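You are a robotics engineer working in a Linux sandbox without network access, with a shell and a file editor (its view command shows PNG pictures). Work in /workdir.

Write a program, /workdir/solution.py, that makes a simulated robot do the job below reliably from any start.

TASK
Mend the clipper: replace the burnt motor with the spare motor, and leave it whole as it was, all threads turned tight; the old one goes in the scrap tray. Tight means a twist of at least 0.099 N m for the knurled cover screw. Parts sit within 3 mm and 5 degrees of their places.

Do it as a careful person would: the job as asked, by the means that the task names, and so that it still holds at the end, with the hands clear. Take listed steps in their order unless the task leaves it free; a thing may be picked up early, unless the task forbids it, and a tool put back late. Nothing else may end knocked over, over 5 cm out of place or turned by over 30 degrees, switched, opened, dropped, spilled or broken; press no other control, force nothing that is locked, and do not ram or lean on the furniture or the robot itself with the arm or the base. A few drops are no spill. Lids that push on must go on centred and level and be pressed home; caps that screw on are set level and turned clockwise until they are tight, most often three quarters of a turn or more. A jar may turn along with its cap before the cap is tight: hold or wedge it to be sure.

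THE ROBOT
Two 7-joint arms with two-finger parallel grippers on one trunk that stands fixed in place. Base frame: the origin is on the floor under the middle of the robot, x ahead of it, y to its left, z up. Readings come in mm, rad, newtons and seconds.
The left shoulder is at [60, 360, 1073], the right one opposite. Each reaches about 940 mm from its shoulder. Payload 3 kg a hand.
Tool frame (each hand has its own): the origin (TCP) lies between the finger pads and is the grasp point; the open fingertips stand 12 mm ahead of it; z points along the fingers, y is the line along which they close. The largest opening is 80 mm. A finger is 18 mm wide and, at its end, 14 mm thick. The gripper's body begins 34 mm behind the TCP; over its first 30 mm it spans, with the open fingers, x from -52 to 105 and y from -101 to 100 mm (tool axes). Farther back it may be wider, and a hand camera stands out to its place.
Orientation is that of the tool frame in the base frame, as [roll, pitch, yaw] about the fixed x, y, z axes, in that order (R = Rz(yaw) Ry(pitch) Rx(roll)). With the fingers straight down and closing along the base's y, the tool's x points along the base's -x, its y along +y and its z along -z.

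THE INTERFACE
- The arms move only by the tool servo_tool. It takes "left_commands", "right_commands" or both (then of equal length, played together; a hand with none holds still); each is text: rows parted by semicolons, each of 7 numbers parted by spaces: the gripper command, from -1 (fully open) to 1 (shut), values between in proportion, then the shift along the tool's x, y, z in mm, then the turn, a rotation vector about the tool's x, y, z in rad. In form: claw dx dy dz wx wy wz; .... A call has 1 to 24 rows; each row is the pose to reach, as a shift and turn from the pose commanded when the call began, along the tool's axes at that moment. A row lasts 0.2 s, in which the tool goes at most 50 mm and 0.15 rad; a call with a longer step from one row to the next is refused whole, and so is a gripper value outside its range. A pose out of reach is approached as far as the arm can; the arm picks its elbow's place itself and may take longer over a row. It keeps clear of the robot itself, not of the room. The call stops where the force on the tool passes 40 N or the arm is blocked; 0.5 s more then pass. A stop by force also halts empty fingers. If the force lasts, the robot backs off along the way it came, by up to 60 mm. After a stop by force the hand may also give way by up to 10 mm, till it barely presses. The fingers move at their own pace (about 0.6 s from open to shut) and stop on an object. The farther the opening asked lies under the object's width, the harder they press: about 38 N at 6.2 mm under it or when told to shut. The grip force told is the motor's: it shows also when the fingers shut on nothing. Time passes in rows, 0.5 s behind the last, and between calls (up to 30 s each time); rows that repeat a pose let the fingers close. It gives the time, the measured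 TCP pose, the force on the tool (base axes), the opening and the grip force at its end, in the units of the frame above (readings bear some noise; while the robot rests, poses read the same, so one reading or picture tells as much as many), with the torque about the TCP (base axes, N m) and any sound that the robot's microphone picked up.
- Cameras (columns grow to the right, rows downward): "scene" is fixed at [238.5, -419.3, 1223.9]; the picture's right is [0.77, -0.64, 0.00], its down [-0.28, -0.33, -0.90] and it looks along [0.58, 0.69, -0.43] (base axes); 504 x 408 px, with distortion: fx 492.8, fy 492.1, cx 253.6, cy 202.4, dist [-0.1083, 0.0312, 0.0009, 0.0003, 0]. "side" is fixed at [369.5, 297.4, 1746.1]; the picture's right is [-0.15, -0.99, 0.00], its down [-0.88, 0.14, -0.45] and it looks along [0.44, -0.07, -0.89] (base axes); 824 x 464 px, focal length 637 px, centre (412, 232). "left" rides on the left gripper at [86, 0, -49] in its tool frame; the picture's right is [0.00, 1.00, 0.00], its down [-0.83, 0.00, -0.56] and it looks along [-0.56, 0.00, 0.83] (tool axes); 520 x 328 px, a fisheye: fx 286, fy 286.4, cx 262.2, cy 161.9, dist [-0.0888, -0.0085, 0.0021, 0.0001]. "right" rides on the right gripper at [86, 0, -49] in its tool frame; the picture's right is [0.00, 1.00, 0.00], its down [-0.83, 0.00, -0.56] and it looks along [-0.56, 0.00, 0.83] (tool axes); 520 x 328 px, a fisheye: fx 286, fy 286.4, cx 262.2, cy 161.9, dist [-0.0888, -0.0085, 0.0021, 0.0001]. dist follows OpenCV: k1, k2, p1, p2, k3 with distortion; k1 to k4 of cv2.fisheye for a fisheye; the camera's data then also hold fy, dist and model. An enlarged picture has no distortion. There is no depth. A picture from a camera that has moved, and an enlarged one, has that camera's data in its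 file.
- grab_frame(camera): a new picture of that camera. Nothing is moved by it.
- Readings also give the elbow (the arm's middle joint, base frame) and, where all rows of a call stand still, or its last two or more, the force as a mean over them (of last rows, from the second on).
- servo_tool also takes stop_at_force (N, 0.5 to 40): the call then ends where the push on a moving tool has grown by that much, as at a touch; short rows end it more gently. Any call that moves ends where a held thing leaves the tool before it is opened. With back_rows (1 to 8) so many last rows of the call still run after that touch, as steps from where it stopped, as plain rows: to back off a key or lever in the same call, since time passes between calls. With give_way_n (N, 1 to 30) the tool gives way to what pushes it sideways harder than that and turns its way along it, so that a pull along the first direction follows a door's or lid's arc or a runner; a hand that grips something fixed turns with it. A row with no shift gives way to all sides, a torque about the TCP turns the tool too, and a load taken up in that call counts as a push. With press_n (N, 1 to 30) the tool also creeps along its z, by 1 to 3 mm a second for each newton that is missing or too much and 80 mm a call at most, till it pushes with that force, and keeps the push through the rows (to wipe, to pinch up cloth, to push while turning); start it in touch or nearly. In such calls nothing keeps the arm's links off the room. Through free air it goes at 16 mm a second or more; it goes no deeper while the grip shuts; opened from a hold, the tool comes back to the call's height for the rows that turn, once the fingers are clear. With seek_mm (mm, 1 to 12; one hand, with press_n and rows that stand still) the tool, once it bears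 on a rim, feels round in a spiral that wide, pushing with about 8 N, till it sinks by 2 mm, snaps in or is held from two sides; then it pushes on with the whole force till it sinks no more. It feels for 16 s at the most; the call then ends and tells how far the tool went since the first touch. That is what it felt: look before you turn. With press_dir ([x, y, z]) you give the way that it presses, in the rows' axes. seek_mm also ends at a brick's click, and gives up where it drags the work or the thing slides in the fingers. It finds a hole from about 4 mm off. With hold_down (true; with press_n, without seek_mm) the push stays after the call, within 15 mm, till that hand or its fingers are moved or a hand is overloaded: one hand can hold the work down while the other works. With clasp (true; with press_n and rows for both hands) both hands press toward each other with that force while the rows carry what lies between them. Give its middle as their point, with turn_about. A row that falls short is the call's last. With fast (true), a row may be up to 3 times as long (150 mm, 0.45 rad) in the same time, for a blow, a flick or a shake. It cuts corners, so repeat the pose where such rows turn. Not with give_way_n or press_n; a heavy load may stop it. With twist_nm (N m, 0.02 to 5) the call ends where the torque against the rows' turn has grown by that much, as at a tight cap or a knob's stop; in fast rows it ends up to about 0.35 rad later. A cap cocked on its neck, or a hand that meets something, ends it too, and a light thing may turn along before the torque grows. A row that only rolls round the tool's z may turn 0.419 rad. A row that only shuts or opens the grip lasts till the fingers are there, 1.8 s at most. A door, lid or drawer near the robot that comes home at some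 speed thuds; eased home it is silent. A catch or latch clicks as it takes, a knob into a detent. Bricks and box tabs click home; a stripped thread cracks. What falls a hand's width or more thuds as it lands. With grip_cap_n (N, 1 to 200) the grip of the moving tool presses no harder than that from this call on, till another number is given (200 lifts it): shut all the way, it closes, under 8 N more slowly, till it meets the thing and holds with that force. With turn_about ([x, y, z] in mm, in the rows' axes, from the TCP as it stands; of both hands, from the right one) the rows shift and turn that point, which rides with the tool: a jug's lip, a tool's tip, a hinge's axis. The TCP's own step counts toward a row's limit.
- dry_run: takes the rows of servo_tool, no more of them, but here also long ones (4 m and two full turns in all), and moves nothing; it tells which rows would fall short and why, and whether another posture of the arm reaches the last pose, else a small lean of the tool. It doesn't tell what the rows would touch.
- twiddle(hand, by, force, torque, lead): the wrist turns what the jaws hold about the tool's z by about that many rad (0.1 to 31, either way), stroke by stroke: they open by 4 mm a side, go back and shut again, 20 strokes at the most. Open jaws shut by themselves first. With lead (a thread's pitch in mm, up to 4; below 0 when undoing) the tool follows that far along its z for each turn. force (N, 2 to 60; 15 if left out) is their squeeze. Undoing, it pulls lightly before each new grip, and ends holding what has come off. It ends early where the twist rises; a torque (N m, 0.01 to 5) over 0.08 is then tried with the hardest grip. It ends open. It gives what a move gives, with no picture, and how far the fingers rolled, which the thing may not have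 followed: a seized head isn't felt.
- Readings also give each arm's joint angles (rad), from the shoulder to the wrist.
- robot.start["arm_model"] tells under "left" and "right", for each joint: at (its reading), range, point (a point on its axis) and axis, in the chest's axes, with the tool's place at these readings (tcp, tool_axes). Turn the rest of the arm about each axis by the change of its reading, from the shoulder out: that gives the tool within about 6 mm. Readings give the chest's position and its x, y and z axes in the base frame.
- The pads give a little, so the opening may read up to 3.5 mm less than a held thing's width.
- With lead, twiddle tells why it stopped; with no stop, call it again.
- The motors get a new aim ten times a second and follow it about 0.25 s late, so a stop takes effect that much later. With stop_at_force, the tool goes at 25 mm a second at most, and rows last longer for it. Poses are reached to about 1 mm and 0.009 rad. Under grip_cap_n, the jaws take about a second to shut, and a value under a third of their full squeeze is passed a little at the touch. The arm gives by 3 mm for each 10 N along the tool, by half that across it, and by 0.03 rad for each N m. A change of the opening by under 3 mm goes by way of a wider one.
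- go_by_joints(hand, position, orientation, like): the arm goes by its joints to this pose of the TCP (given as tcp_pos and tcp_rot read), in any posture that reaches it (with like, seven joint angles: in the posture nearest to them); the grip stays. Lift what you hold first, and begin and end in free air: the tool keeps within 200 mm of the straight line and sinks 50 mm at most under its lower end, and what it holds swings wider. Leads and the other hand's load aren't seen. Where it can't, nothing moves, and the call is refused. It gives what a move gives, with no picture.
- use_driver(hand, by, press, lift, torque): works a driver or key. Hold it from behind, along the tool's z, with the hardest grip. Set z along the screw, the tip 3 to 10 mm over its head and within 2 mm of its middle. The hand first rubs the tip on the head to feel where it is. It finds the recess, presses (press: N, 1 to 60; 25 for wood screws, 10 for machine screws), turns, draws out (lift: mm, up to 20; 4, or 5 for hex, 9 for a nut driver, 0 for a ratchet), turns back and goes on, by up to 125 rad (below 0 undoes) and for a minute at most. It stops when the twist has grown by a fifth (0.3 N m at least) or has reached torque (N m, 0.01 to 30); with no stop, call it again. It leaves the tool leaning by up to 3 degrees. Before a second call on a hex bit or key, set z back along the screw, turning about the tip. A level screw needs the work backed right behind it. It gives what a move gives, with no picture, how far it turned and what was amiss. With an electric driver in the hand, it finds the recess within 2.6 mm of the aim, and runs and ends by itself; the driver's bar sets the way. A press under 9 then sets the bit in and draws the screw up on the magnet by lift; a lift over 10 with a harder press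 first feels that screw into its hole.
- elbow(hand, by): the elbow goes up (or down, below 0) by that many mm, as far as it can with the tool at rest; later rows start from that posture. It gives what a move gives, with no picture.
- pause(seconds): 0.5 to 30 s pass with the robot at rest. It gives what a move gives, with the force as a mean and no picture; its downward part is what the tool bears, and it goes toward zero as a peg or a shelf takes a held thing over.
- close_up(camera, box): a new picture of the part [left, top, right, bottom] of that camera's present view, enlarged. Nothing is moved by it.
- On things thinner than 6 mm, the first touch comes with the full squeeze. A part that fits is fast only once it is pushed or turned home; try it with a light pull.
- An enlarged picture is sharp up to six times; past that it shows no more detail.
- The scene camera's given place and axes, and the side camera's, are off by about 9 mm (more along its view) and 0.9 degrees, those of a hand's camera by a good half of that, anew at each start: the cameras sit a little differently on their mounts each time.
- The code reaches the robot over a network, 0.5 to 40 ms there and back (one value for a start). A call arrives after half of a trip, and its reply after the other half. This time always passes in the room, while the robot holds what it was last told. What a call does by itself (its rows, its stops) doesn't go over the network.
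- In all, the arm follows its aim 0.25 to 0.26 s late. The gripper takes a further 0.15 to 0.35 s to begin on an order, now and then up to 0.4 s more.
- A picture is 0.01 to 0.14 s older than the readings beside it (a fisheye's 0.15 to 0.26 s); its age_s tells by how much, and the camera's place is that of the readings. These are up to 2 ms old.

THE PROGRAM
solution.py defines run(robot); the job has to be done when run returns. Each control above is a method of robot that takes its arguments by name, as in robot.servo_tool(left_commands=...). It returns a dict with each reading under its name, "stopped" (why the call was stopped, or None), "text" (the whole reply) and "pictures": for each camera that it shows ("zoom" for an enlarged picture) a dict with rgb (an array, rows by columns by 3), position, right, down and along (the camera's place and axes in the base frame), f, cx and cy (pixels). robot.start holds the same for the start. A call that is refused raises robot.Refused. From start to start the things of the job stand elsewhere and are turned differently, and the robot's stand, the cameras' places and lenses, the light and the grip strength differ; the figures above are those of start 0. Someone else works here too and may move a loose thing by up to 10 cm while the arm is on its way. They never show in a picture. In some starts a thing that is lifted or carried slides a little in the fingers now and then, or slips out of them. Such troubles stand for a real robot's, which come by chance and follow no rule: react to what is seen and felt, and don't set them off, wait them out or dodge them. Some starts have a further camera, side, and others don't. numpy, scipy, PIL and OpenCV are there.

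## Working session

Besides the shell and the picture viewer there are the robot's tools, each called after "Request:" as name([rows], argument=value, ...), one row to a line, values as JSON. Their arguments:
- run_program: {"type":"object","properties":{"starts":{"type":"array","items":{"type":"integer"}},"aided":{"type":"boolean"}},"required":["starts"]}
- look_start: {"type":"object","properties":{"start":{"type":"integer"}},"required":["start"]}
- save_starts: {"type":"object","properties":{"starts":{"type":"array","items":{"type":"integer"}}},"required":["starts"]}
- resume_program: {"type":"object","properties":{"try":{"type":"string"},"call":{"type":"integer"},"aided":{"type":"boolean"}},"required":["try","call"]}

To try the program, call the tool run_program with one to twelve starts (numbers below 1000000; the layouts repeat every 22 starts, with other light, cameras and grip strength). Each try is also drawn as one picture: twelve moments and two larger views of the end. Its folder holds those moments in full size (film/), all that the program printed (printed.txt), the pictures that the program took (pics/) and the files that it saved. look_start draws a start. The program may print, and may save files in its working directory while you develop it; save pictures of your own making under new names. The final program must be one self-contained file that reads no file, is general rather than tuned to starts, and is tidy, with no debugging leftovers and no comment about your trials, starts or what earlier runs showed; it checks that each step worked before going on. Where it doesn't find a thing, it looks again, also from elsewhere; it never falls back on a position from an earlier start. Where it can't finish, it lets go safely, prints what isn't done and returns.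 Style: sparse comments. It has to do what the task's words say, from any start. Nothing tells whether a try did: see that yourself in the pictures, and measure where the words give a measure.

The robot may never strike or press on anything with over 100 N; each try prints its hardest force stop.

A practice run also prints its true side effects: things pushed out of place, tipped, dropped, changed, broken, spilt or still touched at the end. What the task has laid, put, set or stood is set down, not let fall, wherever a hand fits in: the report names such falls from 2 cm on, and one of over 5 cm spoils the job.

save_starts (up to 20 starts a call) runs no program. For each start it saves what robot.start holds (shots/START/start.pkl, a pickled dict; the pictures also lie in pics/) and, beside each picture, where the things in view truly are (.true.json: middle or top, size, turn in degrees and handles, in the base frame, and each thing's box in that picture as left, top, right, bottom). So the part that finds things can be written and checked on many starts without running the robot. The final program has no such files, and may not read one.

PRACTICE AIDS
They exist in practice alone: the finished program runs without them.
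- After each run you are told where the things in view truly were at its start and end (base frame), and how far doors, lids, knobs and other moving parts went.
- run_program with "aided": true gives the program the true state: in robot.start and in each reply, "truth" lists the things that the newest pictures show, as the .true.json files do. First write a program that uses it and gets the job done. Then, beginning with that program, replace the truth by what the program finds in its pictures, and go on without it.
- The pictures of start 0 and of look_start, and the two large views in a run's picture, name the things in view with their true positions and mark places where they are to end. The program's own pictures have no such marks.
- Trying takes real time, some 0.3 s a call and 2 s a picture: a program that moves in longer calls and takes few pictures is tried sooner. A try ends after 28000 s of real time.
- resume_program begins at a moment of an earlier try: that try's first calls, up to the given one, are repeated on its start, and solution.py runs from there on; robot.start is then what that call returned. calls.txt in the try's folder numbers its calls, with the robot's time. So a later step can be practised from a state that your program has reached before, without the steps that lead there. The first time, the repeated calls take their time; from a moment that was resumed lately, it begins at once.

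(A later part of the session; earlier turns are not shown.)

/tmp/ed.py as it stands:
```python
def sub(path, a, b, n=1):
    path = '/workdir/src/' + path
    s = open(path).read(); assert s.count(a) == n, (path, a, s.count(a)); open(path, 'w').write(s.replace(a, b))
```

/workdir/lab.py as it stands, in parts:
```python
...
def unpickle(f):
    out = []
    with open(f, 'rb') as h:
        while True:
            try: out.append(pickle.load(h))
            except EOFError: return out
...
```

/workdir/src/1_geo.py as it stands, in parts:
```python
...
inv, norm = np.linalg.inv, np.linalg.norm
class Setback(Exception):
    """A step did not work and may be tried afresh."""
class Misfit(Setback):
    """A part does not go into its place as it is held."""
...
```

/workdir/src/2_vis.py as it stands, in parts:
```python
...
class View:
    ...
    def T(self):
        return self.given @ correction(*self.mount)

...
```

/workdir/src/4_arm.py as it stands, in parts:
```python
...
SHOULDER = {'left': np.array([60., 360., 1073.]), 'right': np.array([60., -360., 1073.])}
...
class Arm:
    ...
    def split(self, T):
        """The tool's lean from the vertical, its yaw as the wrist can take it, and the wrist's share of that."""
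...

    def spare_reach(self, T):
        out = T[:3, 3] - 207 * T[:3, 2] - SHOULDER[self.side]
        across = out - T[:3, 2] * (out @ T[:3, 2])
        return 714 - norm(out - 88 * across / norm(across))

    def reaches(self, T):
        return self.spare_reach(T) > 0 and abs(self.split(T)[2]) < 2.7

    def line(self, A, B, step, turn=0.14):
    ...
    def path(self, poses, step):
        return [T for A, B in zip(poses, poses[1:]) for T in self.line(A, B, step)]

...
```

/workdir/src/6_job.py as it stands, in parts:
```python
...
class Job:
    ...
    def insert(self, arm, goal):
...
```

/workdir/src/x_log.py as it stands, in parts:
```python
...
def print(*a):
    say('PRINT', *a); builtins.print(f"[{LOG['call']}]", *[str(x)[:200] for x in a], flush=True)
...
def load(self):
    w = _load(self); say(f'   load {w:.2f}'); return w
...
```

```bash
cd /workdir && sed -n 381,730p src/6_job.py
```

```text
    def bring(self, part, place):
        """Takes a part to a place, by way of the mat if one grasp will not do, and tries afresh after setbacks."""
        bench, detour = self.bench, AWKWARD / 2
        self.spoilt = []
        for _ in range(25):
            try:
                if part not in bench.poses and not self.holder:
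                    self.hunt(part)
                if place == self.tray and not self.holder and bench.in_tray(moved(bench.poses[part], part.middle)):
                    return
                way, (arm, grasp, grip, goal) = self.next_carry(part, place, detour)
                if not arm.part:
                    self.pick(arm, part, grasp, grip)
                self.put(arm, goal, way)
                if way == place:
                    return
                detour += AWKWARD
            except Misfit as setback:
                print(f'{part.name}: {setback}')
                detour = -1000
            except Setback as setback:
                print(f'{part.name}: {setback}')
            if detour < 0 and not self.holder:
                detour = 2 * AWKWARD
                if place == self.seat:
                    self.inspect()
        raise Stuck(f'the {part.name} could not be put in its place')

    # Taking and leaving

    def check_hold(self, arm):
        if arm.part and arm.width < arm.grip.width - 7:
            part, arm.part = arm.part, None
            self.bench.poses[part] = arm.pose @ inv(arm.grasp)
            arm.jaws(60)
            self.hunt(part)
            raise Setback('it slipped from the fingers')

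    def check_grasp(self, arm):
        """Sees how far the part has slid down in the fingers, and tells whether it is seen."""
        part = arm.part
        view = arm.photo(moved(self.where(part), part.middle), part.size / 2 + 18)
        view.hidden_by.pop()
        self.check_hold(arm)
        T = self.where(part)
        score, seen = match([view], part.solids, [shifted(T, -Z * 4)], 9, 1, (), (Z,), ())
        if score > 0.4 and gap(seen, T)[0] > 1.6:
            arm.grasp = inv(seen) @ arm.pose
        return score > 0.4

    def back_off(self, arm, part, T, why):
        """Gives up a grasp at the tool pose T and looks at the part afresh."""
        self.spoilt.append(T)
        arm.go(arm.aim @ frame(-Z * HOVER))
        self.hunt(part)
        raise Setback(why)

    def take_hold(self, arm, part, grip):
        """Shuts the fingers on the part; its pose in the hand follows from the readings."""
        arm.jaws(0)
        if not grip.width - 5.5 < arm.width < grip.width + 2.5:
            arm.jaws(grip.width + grip.play)
            self.back_off(arm, part, arm.pose, 'the fingers did not close on it as they should')
        arm.part, arm.grasp, arm.grip = part, inv(self.bench.poses.pop(part)) @ arm.pose, grip

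    def pick(self, arm, part, grasp, grip):
        bench, fitted = self.bench, self.bench.fitted(part)
        was = bench.poses[part]
        arm.opening = max(grip.width + grip.play, 36)
        self.travel(arm, was @ grasp @ frame(-Z * HOVER))
        if not bench.recheck([arm.photo(moved(was, part.middle), part.size / 2 + 25)], part, 5 if fitted else 24):
            self.spoilt.append(was @ grasp)
            self.hunt(part)
            raise Setback('it was not where it had been')
        if gap(was, bench.poses[part])[0] > 8 or (part.turn and gap(was, bench.poses[part])[1] > 0.15):
            raise Setback('it has moved')
        T = bench.poses[part] @ grasp if part.turn else shifted(was @ grasp, (bench.poses[part] - was)[:3, 3])
        arm.opening, above = grip.width + grip.play, T @ frame(-Z * 24)
        arm.go(above)
        arm.settle(above, min(grip.play / 12, 1))
        if gap(arm.pose, above)[0] > 3:
            self.back_off(arm, part, T, 'the hand does not get to it')
        if not (arm.lower(T @ frame(-Z * 5), 4, 4) or arm.lower(T, 4, 1.3)):
            arm.settle(T, 0.8)
        elif gap(arm.pose, T)[0] > 3:
            self.back_off(arm, part, T, 'the fingers met something on their way down')
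        self.take_hold(arm, part, grip)
        centred = (inv(grasp) @ arm.grasp)[:3, 3] * (1, 0, 1) if part.turn else (inv(T) @ arm.pose)[2, 3] * Z
        arm.grasp = grasp @ frame(centred)
        if fitted:
            self.draw_out(arm)
        arm.rise(20, 7)
        self.check_hold(arm)

    def draw_out(self, arm):
        """Lifts a part off its seat. If it snaps in, a slight twist braces the clipper in its jig."""
        start = arm.aim
        for way in (0, 1, -1, 1, -1)[arm.part is CLAMP:]:
            for _ in range(6 * abs(way)):
                arm.go(frame(arm.aim[:3, 3], rot(Z * way * 0.015) @ arm.aim[:3, :3]))
                if abs(arm.read('moment')[2]) > 0.5:
                    break
            arm.rise(8, 0.7 if way else 2)
            arm.go(shifted(start, Z * 9))
            if arm.load() < LIFTED_CLIPPER:
                return
            arm.go(start, 2)
        self.let_go(arm)
        raise Setback('it does not come off the clipper')

    def let_go(self, arm):
        self.bench.poses[arm.part], arm.part = self.where(arm.part), None
        arm.jaws(arm.grip.width + arm.grip.play)
        arm.go(arm.aim @ frame(-Z * HOVER), 15)

    def height(self, arm, goal):
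        """How far the held part is above its goal."""
        return (moved(self.where(arm.part), arm.part.middle) - moved(goal, arm.part.middle))[2]

    def insert(self, arm, goal):
        part = arm.part
        seated = 1.8 if part is SCREW else 2.4
        for offset in TRIALS[:3 if part is SCREW else None]:
            T = goal @ frame((*offset, 0)) @ arm.grasp
            above = shifted(T, Z * (14 if part is COVER else 11))
            arm.go(above, 5)
            arm.settle(above, 0.5)
            arm.lower(shifted(T, -Z * 6))
            self.check_hold(arm)
            if part is SCREW and self.height(arm, goal) > seated:
                arm.seek()
            elif part is not SCREW and self.height(arm, goal) < 3:
                arm.lower(shifted(arm.aim, -Z * 5), 6, 1)
            self.check_hold(arm)
            if self.height(arm, goal) > seated:
                self.check_grasp(arm)
            if self.height(arm, goal) < seated:
                return
            arm.rise(above[2, 3] - arm.aim[2, 3], 4)
        arm.rise(20)
        raise (Setback if part is SCREW else Misfit)('it does not go down into its place')

    def set_down(self, arm, goal):
        arm.lower(shifted(goal, Z * 10) @ arm.grasp, 4, 4) or arm.lower(shifted(goal, -Z * 8) @ arm.grasp)
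        self.check_hold(arm)
        allowed = 5 if self.height(arm, goal) < 5 or self.check_grasp(arm) else 11
        if self.height(arm, goal) > allowed:
            self.spoilt += [goal @ arm.grasp] * 3
            arm.rise(35)
            for other, T in list(self.bench.poses.items()):
                if not self.bench.fitted(other) and gap(T, goal)[0] < 130 + (other.size + arm.part.size) / 2:
                    self.confirm(other)
            raise Setback('something is in its way')

    def put(self, arm, goal, place):
        bench, part, snug = self.bench, arm.part, place in (self.seat, self.stand)
        self.travel(arm, shifted(goal, Z * 30) @ arm.grasp)
        if gap(arm.pose, shifted(goal, Z * 30) @ arm.grasp)[0] > 8:
            self.spoilt.append(goal @ arm.grasp)
            raise Setback('the hand does not get to its place')
        if place == self.tray:
            was = bench.poses[TRAY]
            if not bench.recheck([arm.photo(was[:3, 3], 85)], TRAY):
                self.hunt(TRAY)
                raise Setback('the tray was not where it had been')
            if gap(was, bench.poses[TRAY])[0] > 4 or gap(was, bench.poses[TRAY])[1] > 0.1:
                raise Setback('the tray has moved')
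        if snug:
            self.check_grasp(arm)
            self.insert(arm, goal)
        else:
            self.set_down(arm, goal)
        self.let_go(arm)
        bench.poses[part] = goal = shifted(goal, -Z * MOTOR_GAP * (snug and part is SPARE))
        view = arm.photo(moved(goal, part.middle), part.size / 2 + 25)
        if tilt(goal) > 0.01 or not bench.recheck([view], part, 6 if snug else 16):
            self.hunt(part)
            raise Setback('it has to be taken again')
        if place == self.seat and not bench.seated(part):
            raise Setback('it does not sit in its place')

    # The screw

    def over_screw(self):
        """Sets the open fingers round the screw's head. Returns the grip point and the free range of yaw."""
        bench, arm = self.bench, self.left
        p = moved(bench.poses[SCREW], SCREW.grips[0].point)
        yaws = np.arange(-150, 111, 5) * DEG
        room = np.array([bench.clearance(moved(tool(p, yaw), HAND_POINTS), [SCREW]) if arm.reaches(tool(p, yaw)) else -99
                         for yaw in yaws])
        _, i, n = max((min(room[i:i + n + 1].min(), 15) + n / 2 - abs(yaws[i + n // 2]), i, n)
                      for n in range(12, 29, 2) for i in range(len(yaws) - n))
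        if room[i:i + n + 1].min() < 0:
            raise Stuck('the hand has no room to turn the screw')
        arm.opening = 32
        self.travel(arm, tool(p + Z * HOVER, yaws[i + n // 2]))
        if not bench.recheck([arm.photo(p - Z * 10, 30)], SCREW, 6):
            raise Setback('the screw is not seen in the cover')
        p = moved(bench.poses[SCREW], SCREW.grips[0].point)
        T = tool(p, yaws[i + n // 2])
        arm.go(shifted(T, Z * 15))
        arm.settle(shifted(T, Z * 15), 0.8)
        if arm.lower(T, 4, 4) and gap(arm.pose, T)[0] > 3:
            self.back_off(arm, SCREW, T, 'the fingers met something on their way down to the screw')
        return p, yaws[i], yaws[i + n]

    def leave_screw(self):
        self.left.jaws(32)
        self.left.rise(HOVER)

    def stroke(self, p, start, end, opening, **options):
        """Rolls the open hand to start, grips and turns toward end along the thread. Returns the angle turned."""
        arm = self.left

        def roll(opening, a, b, rise, **options):
            first, n = arm.aim, int(abs(b - a) / 0.38) + 1
            rows = [shifted(first, Z * rise * k / n) @ frame(R=rot(-Z * (b - a) * k / n)) for k in range(n + 1)]
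            return arm.play([(opening, T) for T in rows], **options)

        roll(26, arm.split(arm.aim)[1], start, 0)
        if gap(arm.pose, tool(p, start))[0] > 0.9:
            arm.settle(tool(p, start), 0.7)
        why = roll(opening, start, end, (end - start) / (2 * np.pi) * PITCH, **options)
        if not 11 < arm.width < 18:
            self.leave_screw()
            raise Setback("the screw's head is not between the fingers")
        return arm.split(arm.pose)[1] - start, why

    def unscrew(self):
        arm = self.left
        p, low, high = self.over_screw()
        turns, enough = 0.0, THREAD / PITCH + 0.4
        while turns < 12:
            angle, _ = self.stroke(p + Z * min(turns * PITCH, THREAD), low, high, 0)
            turns += max(angle, 0.3) / (2 * np.pi)
            if turns > enough:
                start = arm.aim
                arm.rise(4, 2)
                if arm.load() < LIFTED_CLIPPER:
                    self.bench.poses[SCREW] = frame(arm.pose[:3, 3] - SCREW.grips[0].point)
                    self.take_hold(arm, SCREW, SCREW.grips[0])
                    arm.rise(20, 7)
                    return
                arm.go(start, 2)
                enough = turns + 0.7
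        self.leave_screw()
        raise Stuck('the screw does not come out')

    def tighten(self):
        arm = self.left
        p, low, high = self.over_screw()
        turns, proofs = 0.0, 0
        while turns < 10 and proofs < 2:
            here = p - Z * min(turns * PITCH, THREAD)
            if not proofs:
                angle, why = self.stroke(here, high, low, 11, twist_nm=0.06)
                turns += max(-angle, 0.3) / (2 * np.pi)
            if proofs or why and turns > 4:
                arm.jaws(26)
                arm.go(tool(here, high))
                arm.settle(tool(here, high), 0.6)
                arm.reply = self.robot.twiddle(hand=arm.side, by=1.0, force=30, torque=TIGHT, lead=PITCH)
                arm.aim, arm.opening = arm.pose, 26
                proofs = proofs + 1 if 'torque' in (arm.reply['stopped'] or '') else 0
        self.leave_screw()
        if proofs < 2:
            raise Stuck('the screw does not come tight')

    # The steps

    def take_off_cover(self):
        self.bring(COVER, self.mat)
        for part in (BURNT, YOKE, CLAMP):
            self.bench.poses[part] = self.bench.poses[BODY] @ frame(SEATS[part])

    def sits(self, part, views):
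        """Whether a part is seen in its seat. One that should be there and is not gets looked for."""
        bench = self.bench
        if bench.fitted(part) and not (bench.seated(part) and bench.recheck(views, part, 2) and bench.seated(part)):
            self.hunt(part)
        return bench.seated(part)

    def fit_inside(self):
        """Fits the spare motor, the yoke and the clamp in turn, until all three are seen in their seats."""
        for _ in range(8):
            for part in set(INNER) - set(self.bench.poses):
                self.hunt(part)
            views = self.inspect()
            todo = list(itertools.dropwhile(lambda part: self.sits(part, views), INNER))
            if not todo:
                return
            for later in filter(self.bench.fitted, todo[:0:-1]):
                self.bring(later, self.mat)
            self.bring(todo[0], self.seat)
        raise Stuck('the parts do not stay in their seats')

    def check_scrap(self):
        self.confirm(TRAY)
        self.confirm(BURNT)
        self.bring(BURNT, self.tray)

    def steps(self):
        def carry(part, place):
            return functools.partial(self.bring, part, place)

        return [('find the parts', self.survey),
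                ('undo the screw', self.unscrew),
                ('put the screw in its stand', carry(SCREW, self.stand)),
                ('take off the cover', self.take_off_cover),
                ('look into the clipper', self.inspect),
                ('take out the clamp', carry(CLAMP, self.mat)),
                ('take out the yoke', carry(YOKE, self.mat)),
                ('put the burnt motor in the scrap tray', carry(BURNT, self.tray)),
                ('fit the spare motor, the yoke and the clamp', self.fit_inside),
                ('put on the cover', carry(COVER, self.seat)),
                ('set the screw in', carry(SCREW, self.seat)),
                ('tighten the screw', self.tighten),
                ('see that the burnt motor is in the scrap tray', self.check_scrap)]

    def clear_hands(self):
        """Sets down what is still held and parks both hands."""
        if self.holder:
            self.holder.lower(shifted(self.holder.pose, -Z * 300), 3, 4)
            self.let_go(self.holder)
        for arm in self.arms:
            self.park(arm)


def run(robot):
    job = Job(robot)
    steps, setbacks = job.steps(), 0
    while steps:
        try:
            steps[0][1]()
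            steps, setbacks = steps[1:], 0
        except (Setback, Stuck, robot.Refused) as trouble:
            print(f'{steps[0][0]}: {trouble}')
            setbacks += 1
            if isinstance(trouble, Stuck) or setbacks > 2:
                break
    try:
        job.clear_hands()
    except (Setback, Stuck, robot.Refused) as trouble:
        print(f'park the hands: {trouble}')
    print('Not done: ' + '; '.join(name for name, _ in steps) if steps else 'The clipper is mended.')
```

```bash
cd /workdir && cat src/x_log.py src/x_fall.py && cat lab.py && cat /tmp/t35.py /tmp/t39.py /tmp/ed.py
```

```text
# ---- development logging ----
import pickle, time, sys, os, traceback
np.set_printoptions(precision=2, suppress=True, linewidth=170)
LOG = dict(call=0, t=0.0, truth={}, n=0, job=None)
PARTS = (SCREW, COVER, CLAMP, YOKE, BURNT, SPARE, STAND, TRAY, BODY)
TRUE_NAME = {SCREW: 'knurled cover screw', COVER: 'clipper cover', CLAMP: 'motor clamp', YOKE: 'drive yoke', BURNT: 'burnt motor', SPARE: 'spare motor', STAND: 'screw stand', TRAY: 'scrap tray', BODY: 'hair clipper body'}
import builtins
def say(*a):
    with open('log.txt', 'a') as f: builtins.print(f"[{LOG['call']:4d} {LOG['t']:4.0f}]", *a, file=f)
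def print(*a):
    say('PRINT', *a); builtins.print(f"[{LOG['call']}]", *[str(x)[:200] for x in a], flush=True)
class Proxy:
    def __init__(s, robot):
        s._r, s.start, s.Refused = robot, robot.start, robot.Refused
    def __getattr__(s, name):
        def call(**kw):
            r = getattr(s._r, name)(**kw)
            LOG['call'] += 1; LOG['t'] = r.get('time_s', LOG['t'])
            if r.get('pictures'): LOG['truth'] = {t['name']: t for t in r.get('truth', [])}
            side = 'right' if 'right_commands' in kw or kw.get('hand') == 'right' else 'left'
            if r.get('stopped') or r.get('heard'):
                say('   !', side, np.array(r[side + '_tcp_pos']), 'w', r[side + '_gripper_width'], (r.get('stopped') or '')[:110], '| heard ' + str(r['heard']) if r.get('heard') else '', r.get('fingers rolled', ''))
            for line in r.get('text', '').split('\n'):
                if 'short' in line or 'out of reach' in line: say('   ?', line[:200])
            return r
        return call
def true_text(part):
    t = LOG['truth'].get(TRUE_NAME[part])
    return f"true {t.get('centre', t.get('top'))} {t.get('yaw')} tilt {t.get('tilt')}" if t else ''
_match, _calibrate, _photo, _load = match, calibrate, Arm.photo, Arm.load
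def match(views, solids, poses, span, step, others=(), *a, **kw):
    t0 = time.process_time(); view = views[-1]
    score, T = _match(views, solids, poses, span, step, others, *a, **kw)
    part = next((p for p in PARTS if p.solids is solids), None)
    if part:
        d = (moved(T, part.middle) - moved(poses[0], part.middle))
        say(f"   see {sys._getframe(1).f_code.co_name} {part.name} {score:.2f} at {moved(T, part.middle + X * (0.6 if part is BODY else 0))} yaw {heading(T) / DEG:.1f} tilt {tilt(T) / DEG:.1f} {true_text(part)} ({time.process_time() - t0:.1f}s) pic {view.call}")
        name = lambda s: next((p.name for p in PARTS if p.solids is s), None)
        with open('matches.pkl', 'ab') as f:
            pickle.dump(dict(call=view.call, calls=[v.call for v in views], a=a, part=part.name, poses=poses[:20], span=span, step=step, others=[(name(s), P) for s, P in others], kw=kw, score=score, T=T, who=sys._getframe(1).f_code.co_name, truth=LOG['truth'].get(TRUE_NAME[part])), f)
    return score, T
def calibrate(views, T, loose):
    score, T = _calibrate(views, T, loose)
    say(f'   cal {len(views)} {score:.2f} {T[:3, 3]} {heading(T) / DEG:.1f} mount {views[0].mount} {true_text(BODY)}')
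    return score, T
def photo(self, p=None, half=None):
    v = _photo(self, p, half); v.call = LOG['call']
    with open('views.pkl', 'ab') as f:
        pickle.dump(dict(call=v.call, side=self.side, pic={k: x for k, x in v.pic.items() if k != 'rgb'}, mount=self.mount.copy(), hue=self.mat_hue.copy(), width=self.width, pose=self.pose, truth=LOG['truth'], held=(self.part.name, self.grasp) if self.part else None), f)
    return v
def load(self):
    w = _load(self); say(f'   load {w:.2f}'); return w
Arm.photo, Arm.load = photo, load
_identify = Bench.identify
def identify(self, views, part, p, any_angle):
    with open('finds.pkl', 'ab') as f:
        pickle.dump(dict(calls=[v.call for v in views], part=part.name, p=p, any_angle=any_angle, z=self.z, poses={q.name: T for q, T in self.poses.items()}, truth=LOG['truth'].get(TRUE_NAME[part])), f)
    return _identify(self, views, part, p, any_angle)
Bench.identify = identify
_spots = Bench.coloured_spots
def coloured_spots(self, views, part, p, reach):
    lo, hi = p - reach, p + reach
    r = _spots(self, views, part, p, reach); say('   spots', *r, true_text(part), [v.call for v in views])
    with open('spots.pkl', 'ab') as f:
        pickle.dump(dict(calls=[v.call for v in views], part=part.name, lo=lo, hi=hi, poses={q.name: T for q, T in LOG['job'].bench.poses.items()}, truth=LOG['truth'].get(TRUE_NAME[part])), f)
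    return r
Bench.coloured_spots = coloured_spots
_label = label_up
def label_up(views, T):
    r = _label(views, T); say('   label', 'kept' if r is T else 'FLIPPED', f'tilt {tilt(r) / DEG:.0f}', true_text(SPARE)); return r
_refit = Bench.refit_clipper
def refit(self, views):
    ok = _refit(self, views); T = self.poses[BODY]; say('   refit', ok, T[:3, 3], f'{heading(T) / DEG:.1f}', true_text(BODY), [v.call for v in views]); return ok
Bench.refit_clipper = refit
def traced(name, text):
    inner = getattr(Job, name)
    def outer(self, *a, **k):
        LOG['job'] = self
        if text: say(name, text(self, *a, **k))
        t0 = time.process_time(); g0 = a[0].grasp if name == 'check_grasp' else None
        r = inner(self, *a, **k)
        if name == 'plan':
            if r[0]:
                q = r[0]; T = q[3] @ q[1]; lean, yaw, _ = q[0].split(T)
                say(f'plan {a[0].name} {r[1]:.0f}: {q[0].side} grasp {q[1][:3, 3]} lean {norm(lean) / DEG:.0f} yaw {yaw / DEG:.0f} goal {q[3][:3, 3]} {heading(q[3]) / DEG:.0f} spare {q[0].spare_reach(T):.0f} hand {self.bench.clearance(moved(T, HAND_POINTS), [a[0]]):.0f} ({time.process_time() - t0:.1f}s)')
            else: say('plan', a[0].name, 'none', f'({time.process_time() - t0:.1f}s)')
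        if name == 'over_screw': say('   arc', r[0], round(r[1] / DEG), round(r[2] / DEG))
        if name == 'check_grasp' and a[0].part and a[0].grasp is not g0: say('   slid; grasp now', a[0].grasp[:3, 3], 'w', a[0].width)
        if name == 'feel_mat': say('   mat felt', r, 'seen', self.bench.z, 'at', self.left.pose[:3, 3])
        if name == 'take_hold': say('   holds w', a[0].width, 'grip', a[0].read('gripper_force'), 'at', a[0].pose[:3, 3])
        if name == 'survey':
            for (box,), C in self.bench.card: say('   card', moved(C, [0, box[0][1], 0]), moved(C, [0, box[1][1], 0]))
            pickle.dump((self.bench.z, {p.name: T for p, T in self.bench.poses.items()}, self.bench.card, self.bench.mat), open('bench.pkl', 'wb'))
        return r
    setattr(Job, name, outer)
for n in ('plan', 'over_screw', 'take_hold', 'survey', 'check_grasp', 'feel_mat'): traced(n, None)
traced('hunt', lambda s, p, *a, **k: p.name); traced('pick', lambda s, a, p, *r: f'{a.side} {p.name}'); traced('put', lambda s, a, g, pl: f'{a.part.name} {pl.__name__} tcp {(g @ a.grasp)[:3, 3]}')
traced('shove', lambda s, p: p.name); traced('unscrew', lambda s: ''); traced('tighten', lambda s: '')
_run = run
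def run(robot):
    try: _run(Proxy(robot))
    except Exception: say(traceback.format_exc()); builtins.print('CRASH', traceback.format_exc()[-400:])
    say('end')


# ---- practice harness: small parts let fall on their usual way ----
_steps, _put = Job.steps, Job.put
def fall_steps(self):
    steps = _steps(self); self.rng = np.random.default_rng(int(abs(self.left.pose[0, 3]) * 1000) + 1)
    self.victims = {(SCREW, 'stand'), (SCREW, 'seat'), ((YOKE, CLAMP)[self.rng.integers(2)], ('mat', 'seat')[self.rng.integers(2)])}
    return steps
def fall_put(self, arm, goal, place):
    if (arm.part, place.__name__) in self.victims:
        self.victims.remove((arm.part, place.__name__)); part = arm.part; A, B = arm.pose, shifted(goal, Z * 30) @ arm.grasp
        G = arm.line(A, B, 5); G = G[int(self.rng.uniform(0.0, 0.99) * len(G))]
        while self.margin(arm, [G], 20) < 14: G = shifted(G, Z * 3)
        self.travel(arm, G); say('DROP', part.name, (inv(self.bench.poses[BODY]) @ self.where(part))[:3, 3])
        arm.jaws(arm.width + 8); arm.jaws(0)
        try: self.check_hold(arm)
        finally:
            if part in self.bench.poses: say('FOUND', moved(inv(self.bench.poses[BODY]) @ self.bench.poses[part], part.middle), moved(self.bench.poses[part], part.middle), f'{heading(self.bench.poses[part]) / DEG:.0f} {tilt(self.bench.poses[part]) / DEG:.0f}', true_text(part))
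    return _put(self, arm, goal, place)
Job.steps, Job.put = fall_steps, fall_put
import pickle, glob, sys, time
sys.path.insert(0,'/workdir')
for f in sorted(glob.glob('/workdir/src/[0-9]_*.py')): exec(compile(open(f).read(), f, 'exec'))
from dev import *
def load(path):
    shots, truth = pickle.load(open(path + '/shots.pkl', 'rb'))
    mounts = {'l': np.zeros(6), 'r': np.zeros(6)}; V = {}; hues = mounts['hues'] = {'l': np.zeros(2), 'r': np.zeros(2)}
    for tag, pic, T, w, off in shots:
        v = View(pic, mounts['r' if tag[0] == 'r' else 'l'], hues['r' if tag[0] == 'r' else 'l'], [(finger_solids(w), T)]); v.tool = T; v.off = off
        V.setdefault(tag, []).append(v)
    return V, truth, mounts
import os
PARTS = {p.name: p for p in (SCREW, COVER, CLAMP, YOKE, BURNT, SPARE, STAND, TRAY, BODY)}
TRUE_NAME = {SCREW: 'knurled cover screw', COVER: 'clipper cover', CLAMP: 'motor clamp', YOKE: 'drive yoke', BURNT: 'burnt motor', SPARE: 'spare motor', STAND: 'screw stand', TRAY: 'scrap tray', BODY: 'hair clipper body'}
def unpickle(f):
    out = []
    with open(f, 'rb') as h:
        while True:
            try: out.append(pickle.load(h))
            except EOFError: return out
class Run:
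    def __init__(s, run, start):
        s.dir = f'/workdir/runs/{run:03d}_start{start}'
        s.views = {v['call']: v for v in unpickle(s.dir + '/views.pkl')}
        fs = sorted((f for f in glob.glob(s.dir + '/pics/*.png') if not os.path.basename(f).startswith('000')), key=lambda f: int(os.path.basename(f).split('_')[0]))
        s.files = dict(zip(s.views, fs[-len(s.views):]))
        s.matches = unpickle(s.dir + '/matches.pkl')
    def view(s, call):
        v = s.views[call]; f = s.files[call]
        pic = dict(v['pic'], rgb=cv2.imread(f)[:, :, ::-1].copy())
        w = View(pic, v['mount'].copy(), v['hue'], [(finger_solids(v['width']), v['pose'])]); w.tool = v['pose']; w.info = v
        return w
def recal(R):
    cs = [c for c in R.views if c < 27 and R.files[c].endswith('zoom.png') and R.views[c]['side'] == 'left'][:6]
    mount = R.views[[c for c in R.views if c > cs[-1]][0]]['mount'].copy(); old = mount.copy()
    V = [R.view(c) for c in cs]
    for v in V: v.mount = mount
    s, body = calibrate(V, pickle.load(open(R.dir + '/bench.pkl', 'rb'))[1]['clipper'], True)
    print('recal', round(s, 2), old, '->', mount, body[:3, 3])
    return mount, body
from lab import *
class Rb: start = pickle.load(open('/workdir/shots/0/start.pkl', 'rb'))
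def make(run, s, partname, k=-1):
    d = f'runs/{run:03d}_start{s}'
    z, poses, card, mat = pickle.load(open(d + '/bench.pkl', 'rb'))
    job = Job(Rb); b = job.bench; b.z, b.card, b.mat = z, card, mat; b.wall = poses['clipper'][0, 3] + 250
    f = [f for f in unpickle(d + '/finds.pkl') if f['part'] == partname][k]
    b.poses = {PARTS[n]: T for n, T in f['poses'].items()}
    m = [m for m in unpickle(d + '/matches.pkl') if m['part'] == partname and m['who'] == 'identify'][k]
    b.poses[PARTS[partname]] = m['T']
    return job
if __name__ == '__main__':
    job = make(32, 22, 'screw'); b = job.bench; T = b.poses[SCREW]; print(T)
    for cost, grasp, grip in grasps(SCREW)[:14]:
        P = T @ grasp
        print(round(cost), grasp[:3, 3], job.effort(job.left, SCREW, P, grip), 'fingers', b.clearance(moved(P, finger_points(grip.width + grip.play)), [SCREW]).round(1), 'hand', b.clearance(moved(P, HAND_POINTS), [SCREW]).round(1), job.left.spare_reach(P).round(), job.left.split(P)[1] / DEG)
    print(job.plan(SCREW, job.seat(SCREW), [job.left])[1])
    job = make(32, 29, 'clamp', 0); b = job.bench
    for place in (job.mat, job.between, job.seat):
        r, c = job.plan(CLAMP, place(CLAMP), [job.left]); print(place.__name__, c, r and (r[1][:3, 3], r[2].width, tilt(r[3]) / DEG))
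# offline: can the planner get a fallen part back to its place?
from lab import *
import types
part = PARTS[sys.argv[1]]; N = int(sys.argv[2]); rng = np.random.default_rng(int(sys.argv[3]))
robot = types.SimpleNamespace(start=pickle.load(open('/workdir/shots/0/start.pkl', 'rb')))
def settle(part, T, z):
    R = T[:3, :3]; u = R[2]
    if part in (SPARE, BURNT) and tilt(T) > 0.66 and u[0] < 0.88:
        v = u * (0, 1, 1) / norm(u * (0, 1, 1))
        if abs(v[2]) > 0.74: v = Z * np.sign(v[2])
    else:
        ups = [r[2] for r in part.rests] + [-r[2] for r in part.rests[1:] if part is not SCREW and abs(r[2, 2]) < .5]
        if part is SCREW: ups = [Z, -Z, u * (1, 1, 0) / max(norm(u * (1, 1, 0)), 1e-9)]
        v = max(ups, key=lambda v: v @ u + 0.1 * (v[2] < 0.5))
    w = np.cross(R @ v, Z); R2 = rot(w / max(norm(w), 1e-9) * np.arcsin(min(norm(w), 1))) @ R
    m = moved(T, part.middle); return part.resting(R2, m[0], m[1], z)
def shove(self, part):
    global txt
    for arm in self.arms:
        m, first, last = max(self.shoves(arm, part), key=lambda f: f[0], default=(0, None, None))
        if first is not None:
            d = (last - first)[:3, 3]; self.bench.poses[part] = shifted(self.bench.poses[part], d * (1 - 4 / norm(d))); txt += f' shove{arm.side[0]}{d[:2].round()}'; return True
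Job.shove = shove; Job.hunt = lambda *a: None
dirs = sorted(glob.glob('runs/033_start*'))
for k in range(N):
    d = dirs[rng.integers(len(dirs))]; z, P, card, mat = pickle.load(open(d + '/bench.pkl', 'rb'))
    j = Job(robot); b = j.bench; b.z, b.card, b.mat = z, card, mat
    b.card = [([(lo + (0, 6, 0), hi)], T) for ((lo, hi),), T in card]
    b.poses = {PARTS[n]: T for n, T in P.items() if n in ('clipper', 'screw stand', 'scrap tray')}; B = b.poses[BODY]; b.wall = B[0, 3] + 250
    if part is SCREW: b.poses[COVER] = B @ frame(SEATS[COVER])
    while True:
        if part in (SPARE, BURNT):
            roll = rng.choice([0, 180, rng.uniform(50, 130) * rng.choice([-1, 1])], p=[.45, .35, .2]); R = rot(X * roll * DEG)
        elif part is SCREW: R = part.rests[rng.choice(3, p=[.15, .65, .2])]
        else: R = part.rests[rng.choice(4, p=[.2, .6, .1, .1])]
        R = rot(Z * rng.uniform(0, 6.3)) @ R
        p = moved(B, (rng.uniform(*{SCREW: (-210, 0), SPARE: (-60, 150), BURNT: (-60, 150)}.get(part, (-150, 80))), rng.uniform(-90, 85), 0)); T = part.resting(R, p[0], p[1], z)
        c = min(distance(moved(inv(Q) @ T, part.pts), bx) for bx, Q in b.things([]))
        if 0 < c < 25: break
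    b.poses[part] = T; txt = f'L{int(d[14:]) % 22} {moved(inv(B)@T, part.middle).round()} yaw {heading(inv(B)@T)/DEG:.0f} tilt {tilt(T)/DEG:.0f} gap {c:.0f}:'; detour = AWKWARD / 2; t = time.time()
    place = j.tray if part is BURNT else j.seat
    try:
        for n in range(7):
            try: way, (arm, g, grip, goal) = j.next_carry(part, place, detour)
            except Setback: continue
            txt += f' {arm.side[0]}{"XYZ"[grip.axis.argmax()]}>{tilt(goal)/DEG:.0f}'
            if way == place: txt += ' DONE'; break
            b.poses[part] = settle(part, goal, z); detour += AWKWARD * (tilt(goal) < 0.01)
    except Stuck as e: txt += ' STUCK'
    print(txt, f'{time.time()-t:.0f}s', flush=True)
def sub(path, a, b, n=1):
    path = '/workdir/src/' + path
    s = open(path).read(); assert s.count(a) == n, (path, a, s.count(a)); open(path, 'w').write(s.replace(a, b))
```

```bash
cd /workdir && cat > /tmp/t50.py <<'E'
import pickle, numpy as np, glob
f=sorted(glob.glob('shots/*/start.pkl'))[0]
s=pickle.load(open(f,'rb'))
import pprint
pprint.pprint(s['arm_model'])
print([k for k in s])
E
python3 /tmp/t50.py; ls runs | tail -30; ls runs/034_start91; tail -30 runs/034_start91/log.txt | cut -c1-220
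```

```text
{'left': {'at': [0.06144, -0.28187, 0.10193, 2.40262, 0.03316, 1.0198, 0.14172],
          'axis': [[0.0, 0.0, -1.0],
                   [0.0613, 0.9981, 0.0],
                   [0.2776, -0.0171, -0.9605],
                   [0.1585, 0.987, 0.0283],
                   [-0.8434, 0.1204, 0.5237],
                   [0.1414, 0.99, 0.0],
                   [0.0001, 0.0, 1.0]],
          'point': [[60.0, 360.0, 0.0],
                    [60.0, 360.0, 0.0],
                    [-27.7, 365.4, 303.5],
                    [50.4, 352.2, 326.4],
                    [416.7, 297.1, 195.5],
                    [416.7, 297.1, 195.5],
                    [503.8, 284.7, 88.5]],
          'range': [[-2.86234, 2.86234],
                    [-1.72788, 1.72788],
                    [-2.86234, 2.86234],
                    [0.10472, 3.03687],
                    [-2.86234, 2.86234],
                    [-0.57596, 3.12414],
                    [-3.64774, 2.07694]],
          'slides': [False, False, False, False, False, False, False],
          'tcp': [503.8, 284.7, -11.5],
          'tool_axes': [[-1.0, 0.0002, 0.0001],
                        [0.0002, 1.0, 0.0],
                        [-0.0001, 0.0, -1.0]]},
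 'right': {'at': [0.38851,
                  -0.06685,
                  0.09844,
                  2.15443,
                  0.00663,
                  1.05348,
                  0.48381],
           'axis': [[0.0, 0.0, 1.0],
                    [-0.3788, 0.9255, 0.0],
                    [-0.0618, -0.0253, 0.9978],
                    [-0.4678, 0.8838, -0.0066],
                    [0.7698, 0.4038, -0.4943],
                    [-0.4649, 0.8854, -0.0007],
                    [0.0007, -0.0005, -1.0]],
           'point': [[60.0, -360.0, 0.0],
                     [60.0, -360.0, 0.0],
                     [40.5, -368.0, 315.3],
                     [113.2, -329.5, 320.8],
                     [444.6, -154.9, 202.7],
                     [444.6, -154.9, 202.7],
                     [522.6, -114.1, 95.7]],
           'range': [[-2.86234, 2.86234],
                     [-1.72788, 1.72788],
                     [-2.86234, 2.86234],
                     [0.10472, 3.03687],
                     [-2.86234, 2.86234],
                     [-0.57596, 3.12414],
                     [-3.64774, 2.07694]],
           'slides': [False, False, False, False, False, False, False],
           'tcp': [522.7, -114.1, -4.3],
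           'tool_axes': [[-1.0, 0.0003, -0.0007],
                         [0.0003, 1.0, -0.0005],
                         [0.0007, -0.0005, -1.0]]}}
['stopped', 'text', 'time_s', 'left_tcp_pos', 'left_tcp_rot', 'left_ft_force', 'left_moment', 'left_gripper_width', 'left_gripper_force', 'left_joint angles', 'left_elbow', 'right_tcp_pos', 'right_tcp_rot', 'right_ft_force', 'right_moment', 'right_gripper_width', 'right_gripper_force', 'right_joint angles', 'right_elbow', 'chest position', 'chest axes', 'pictures', 'arm_model']
032_start39
032_start41
032_start45
032_start52
032_start53
032_start56
033_start66
033_start67
033_start68
033_start69
033_start70
033_start71
033_start72
033_start73
033_start74
033_start75
033_start82
033_start83
034_start100
034_start101
034_start103
034_start104
034_start105
034_start88
034_start90
034_start91
034_start92
034_start94
034_start96
034_start97
bench.pkl
calls.txt
film
film.png
finds.pkl
log.txt
matches.pkl
pics
printed.txt
solution.py
views.pkl
[ 224  440] PRINT screw: the hand does not get to its place
[ 224  440] plan screw 162: left grasp [-10.35   0.    21.78] lean 60 yaw -179 goal [749.7  229.68 748.06] 1 spare 178 hand 6 (0.1s)
[ 224  440] plan screw none (0.0s)
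[ 224  440] put screw stand tcp [739.36 229.53 769.83]
[ 225  441]    ? left hand out of reach, approached as far as the arm can: row 3 (row 3: joint 6 at its end (1 is at the shoulder); short by 10.0 mm and 0.07 rad)
[ 225  441] PRINT screw: the hand does not get to its place
[ 225  441] plan screw 163: left grasp [-10.35   0.    21.78] lean 60 yaw -194 goal [749.7  229.68 748.06] -14 spare 172 hand 6 (0.1s)
[ 225  441] plan screw none (0.0s)
[ 225  441] put screw stand tcp [739.67 232.21 769.83]
[ 226  443]    ? left hand out of reach, approached as far as the arm can: row 3 (row 3: joint 6 at its end (1 is at the shoulder); short by 6.0 mm and 0.07 rad)
[ 226  443] PRINT screw: the hand does not get to its place
[ 226  443] plan screw 177: left grasp [-10.35   0.    21.78] lean 60 yaw -179 goal [749.7  229.68 748.06] 1 spare 178 hand 6 (0.1s)
[ 226  443] plan screw none (0.0s)
[ 226  443] put screw stand tcp [739.36 229.53 769.83]
[ 227  444]    ? left hand out of reach, approached as far as the arm can: row 3 (row 3: joint 6 at its end (1 is at the shoulder); short by 10.0 mm and 0.07 rad)
[ 227  444] PRINT screw: the hand does not get to its place
[ 227  444] PRINT put the screw in its stand: the screw could not be put in its place
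[ 228  445]    ? left hand out of reach, approached as far as the arm can: row 3 (row 3: joint 6 at its end (1 is at the shoulder); short by 4.0 mm and 0.0 rad)
[ 229  446]    ? left hand out of reach, approached as far as the arm can: row 3 (row 3: joint 6 at its end (1 is at the shoulder); short by 4.0 mm and 0.0 rad)
[ 230  448]    ? left hand out of reach, approached as far as the arm can: row 3 (row 3: joint 6 at its end (1 is at the shoulder); short by 5.0 mm and 0.0 rad)
[ 231  449]    ? left hand out of reach, approached as far as the arm can: row 3 (row 3: joint 6 at its end (1 is at the shoulder); short by 5.0 mm and 0.0 rad)
[ 232  450]    ? left hand out of reach, approached as far as the arm can: row 3 (row 3: joint 6 at its end (1 is at the shoulder); short by 4.0 mm and 0.0 rad)
[ 233  451]    ? left hand out of reach, approached as far as the arm can: row 3 (row 3: joint 6 at its end (1 is at the shoulder); short by 5.0 mm and 0.0 rad)
[ 234  452]    ? left hand out of reach, approached as far as the arm can: row 3 (row 3: joint 6 at its end (1 is at the shoulder); short by 5.0 mm and 0.0 rad)
[ 235  453]    ? left hand out of reach, approached as far as the arm can: row 3 (row 3: joint 6 at its end (1 is at the shoulder); short by 5.0 mm and 0.0 rad)
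[ 236  455]    ! left [734.  195.1 765.5] w 13.9 stopped in row 3 (left hand): the force on the tool changed by as much as was asked; the commanded pose now li  
[ 236  455]    ? left hand out of reach, approached as far as the arm can: row 3 (row 3: joint 6 at its end (1 is at the shoulder); short by 5.0 mm and 0.0 rad)
[ 238  456]    ? left hand out of reach, approached as far as the arm can: row 1 (row 1: joint 6 at its end (1 is at the shoulder); short by 4.0 mm and 0.0 rad)
[ 240  464] PRINT Not done: put the screw in its stand; take off the cover; look into the clipper; take out the clamp; take out the yoke; put the burnt motor in the scrap tray; fit the spare motor, the yoke and the clamp
[ 240  464] end
```

```bash
cd /workdir && cp -r src old/src_ctx7 && cat > /tmp/e1.py <<'E'
import sys; sys.path.insert(0,'/tmp')
from ed import sub
sub('4_arm.py', '''    def spare_reach(self, T):
        out = T[:3, 3] - 207 * T[:3, 2] - SHOULDER[self.side]
        across = out - T[:3, 2] * (out @ T[:3, 2])
        return 714 - norm(out - 88 * across / norm(across))

    def reaches(self, T):
        return self.spare_reach(T) > 0 and abs(self.split(T)[2]) < 2.7
''', '''    def wrist(self, T):
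        """The wrist's place from the shoulder."""
        out = T[:3, 3] - 207 * T[:3, 2] - SHOULDER[self.side]
        across = out - T[:3, 2] * (out @ T[:3, 2])
        return out - 88 * across / norm(across)

    def spare_reach(self, T):
        return 714 - norm(self.wrist(T))

    def bend(self, T):
        """How far the hand bends down from the forearm, with the elbow up."""
        out = self.wrist(T)
        span = norm(out)
        forearm = np.arcsin(out[2] / span) - np.arccos((span ** 2 + 47600) / (786 * span)) - 0.21
        return forearm - np.arctan2(T[2, 2], T[:2, 2] @ out[:2] / norm(out[:2]))

    def reaches(self, T):
        return self.spare_reach(T) > 0 and abs(self.split(T)[2]) < 2.7 and self.bend(T) > -0.55
''')
sub('6_job.py', "raise Setback('the hand does not get to its place')", "raise Misfit('the hand does not get to its place')")
E
python3 /tmp/e1.py
cat > /tmp/t51.py <<'E'
from lab import *
class Rb: start = pickle.load(open('/workdir/shots/0/start.pkl', 'rb'))
arms = {s: Arm(Rb, s) for s in ('left','right')}
print(arms['left'].bend(arms['left'].pose), arms['right'].bend(arms['right'].pose))
rows=[]
for d in sorted(glob.glob('runs/03[1-4]_start*')):
    for v in unpickle(d+'/views.pkl'):
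        a=arms[v['side']]
        if a.spare_reach(v['pose'])>0:
            rows.append((a.bend(v['pose']), d, v['call'], v['side'], np.degrees(np.arccos(-v['pose'][2,2]))))
rows.sort()
print(len(rows))
for r in rows[:30]: print(r)
E
./py /tmp/t51.py; grep -h "at its end" runs/03[1-4]_start*/log.txt | sed 's/.*joint/joint/' | cut -c1-8 | sort | uniq -c; grep -l "at its end" runs/03[1-4]_start*/log.txt
```

```text
1.0204139808230264 1.054932399576804
3943
(np.float64(-0.9872048086562565), 'runs/034_start92', 219, 'left', np.float64(59.42096346577125))
(np.float64(-0.9252838748695233), 'runs/034_start92', 206, 'left', np.float64(59.87413175846639))
(np.float64(-0.8476157993879502), 'runs/034_start88', 206, 'left', np.float64(59.81683607614536))
(np.float64(-0.7337981232865405), 'runs/034_start88', 197, 'left', np.float64(59.98940034656962))
(np.float64(-0.6277450490457047), 'runs/032_start38', 444, 'left', np.float64(47.21521185320797))
(np.float64(-0.5948910959939011), 'runs/034_start100', 298, 'left', np.float64(48.930659027007366))
(np.float64(-0.5781530505888578), 'runs/031_start32', 458, 'left', np.float64(42.92202979615485))
(np.float64(-0.5766466338254308), 'runs/031_start40', 482, 'left', np.float64(43.61411135765566))
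(np.float64(-0.5665992631099656), 'runs/031_start40', 353, 'left', np.float64(42.83784894066827))
(np.float64(-0.5016461774508183), 'runs/031_start24', 371, 'left', np.float64(50.193781772999934))
(np.float64(-0.4825898031541547), 'runs/031_start34', 382, 'left', np.float64(41.08350013031849))
(np.float64(-0.36291574718869923), 'runs/034_start104', 143, 'left', np.float64(30.08029245122308))
(np.float64(-0.3406548451789295), 'runs/031_start26', 459, 'left', np.float64(39.99393835165042))
(np.float64(-0.3314134472752859), 'runs/031_start26', 330, 'left', np.float64(40.107484654661505))
(np.float64(-0.28590996047523176), 'runs/031_start32', 492, 'left', np.float64(42.514445784201214))
(np.float64(-0.20402466642540373), 'runs/031_start26', 443, 'left', np.float64(28.07726623432504))
(np.float64(-0.1971594858960517), 'runs/031_start26', 316, 'left', np.float64(27.90703870117098))
(np.float64(-0.16776351980108095), 'runs/034_start94', 138, 'left', np.float64(30.0803016164049))
(np.float64(-0.156424997923984), 'runs/031_start24', 404, 'left', np.float64(27.618278436297206))
(np.float64(-0.08963377752485546), 'runs/034_start100', 493, 'left', np.float64(29.908523233934286))
(np.float64(-0.07943860449414064), 'runs/031_start40', 494, 'left', np.float64(26.470796068600226))
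(np.float64(-0.06847998695945656), 'runs/031_start40', 365, 'left', np.float64(26.013522101172864))
(np.float64(-0.06746460892332018), 'runs/034_start92', 196, 'left', np.float64(29.909039718223536))
(np.float64(-0.04330741621853784), 'runs/034_start100', 503, 'left', np.float64(59.990537806590034))
(np.float64(-0.03043522233779883), 'runs/034_start94', 153, 'left', np.float64(59.8753169809913))
(np.float64(-0.026064172688100795), 'runs/031_start34', 347, 'left', np.float64(43.086821516879006))
(np.float64(-0.009496428439071503), 'runs/031_start40', 447, 'left', np.float64(50.13518627080274))
(np.float64(-0.0037968526859673), 'runs/034_start91', 199, 'left', np.float64(29.908523233934257))
(np.float64(0.004440016249822154), 'runs/034_start100', 510, 'left', np.float64(60.10331448887403))
(np.float64(0.008309815210856497), 'runs/031_start27', 361, 'left', np.float64(24.81602529471968))
      7 joint 5 
    134 joint 6 
runs/031_start40/log.txt
runs/034_start104/log.txt
runs/034_start91/log.txt
runs/034_start92/log.txt
runs/034_start94/log.txt
runs/034_start97/log.txt
```

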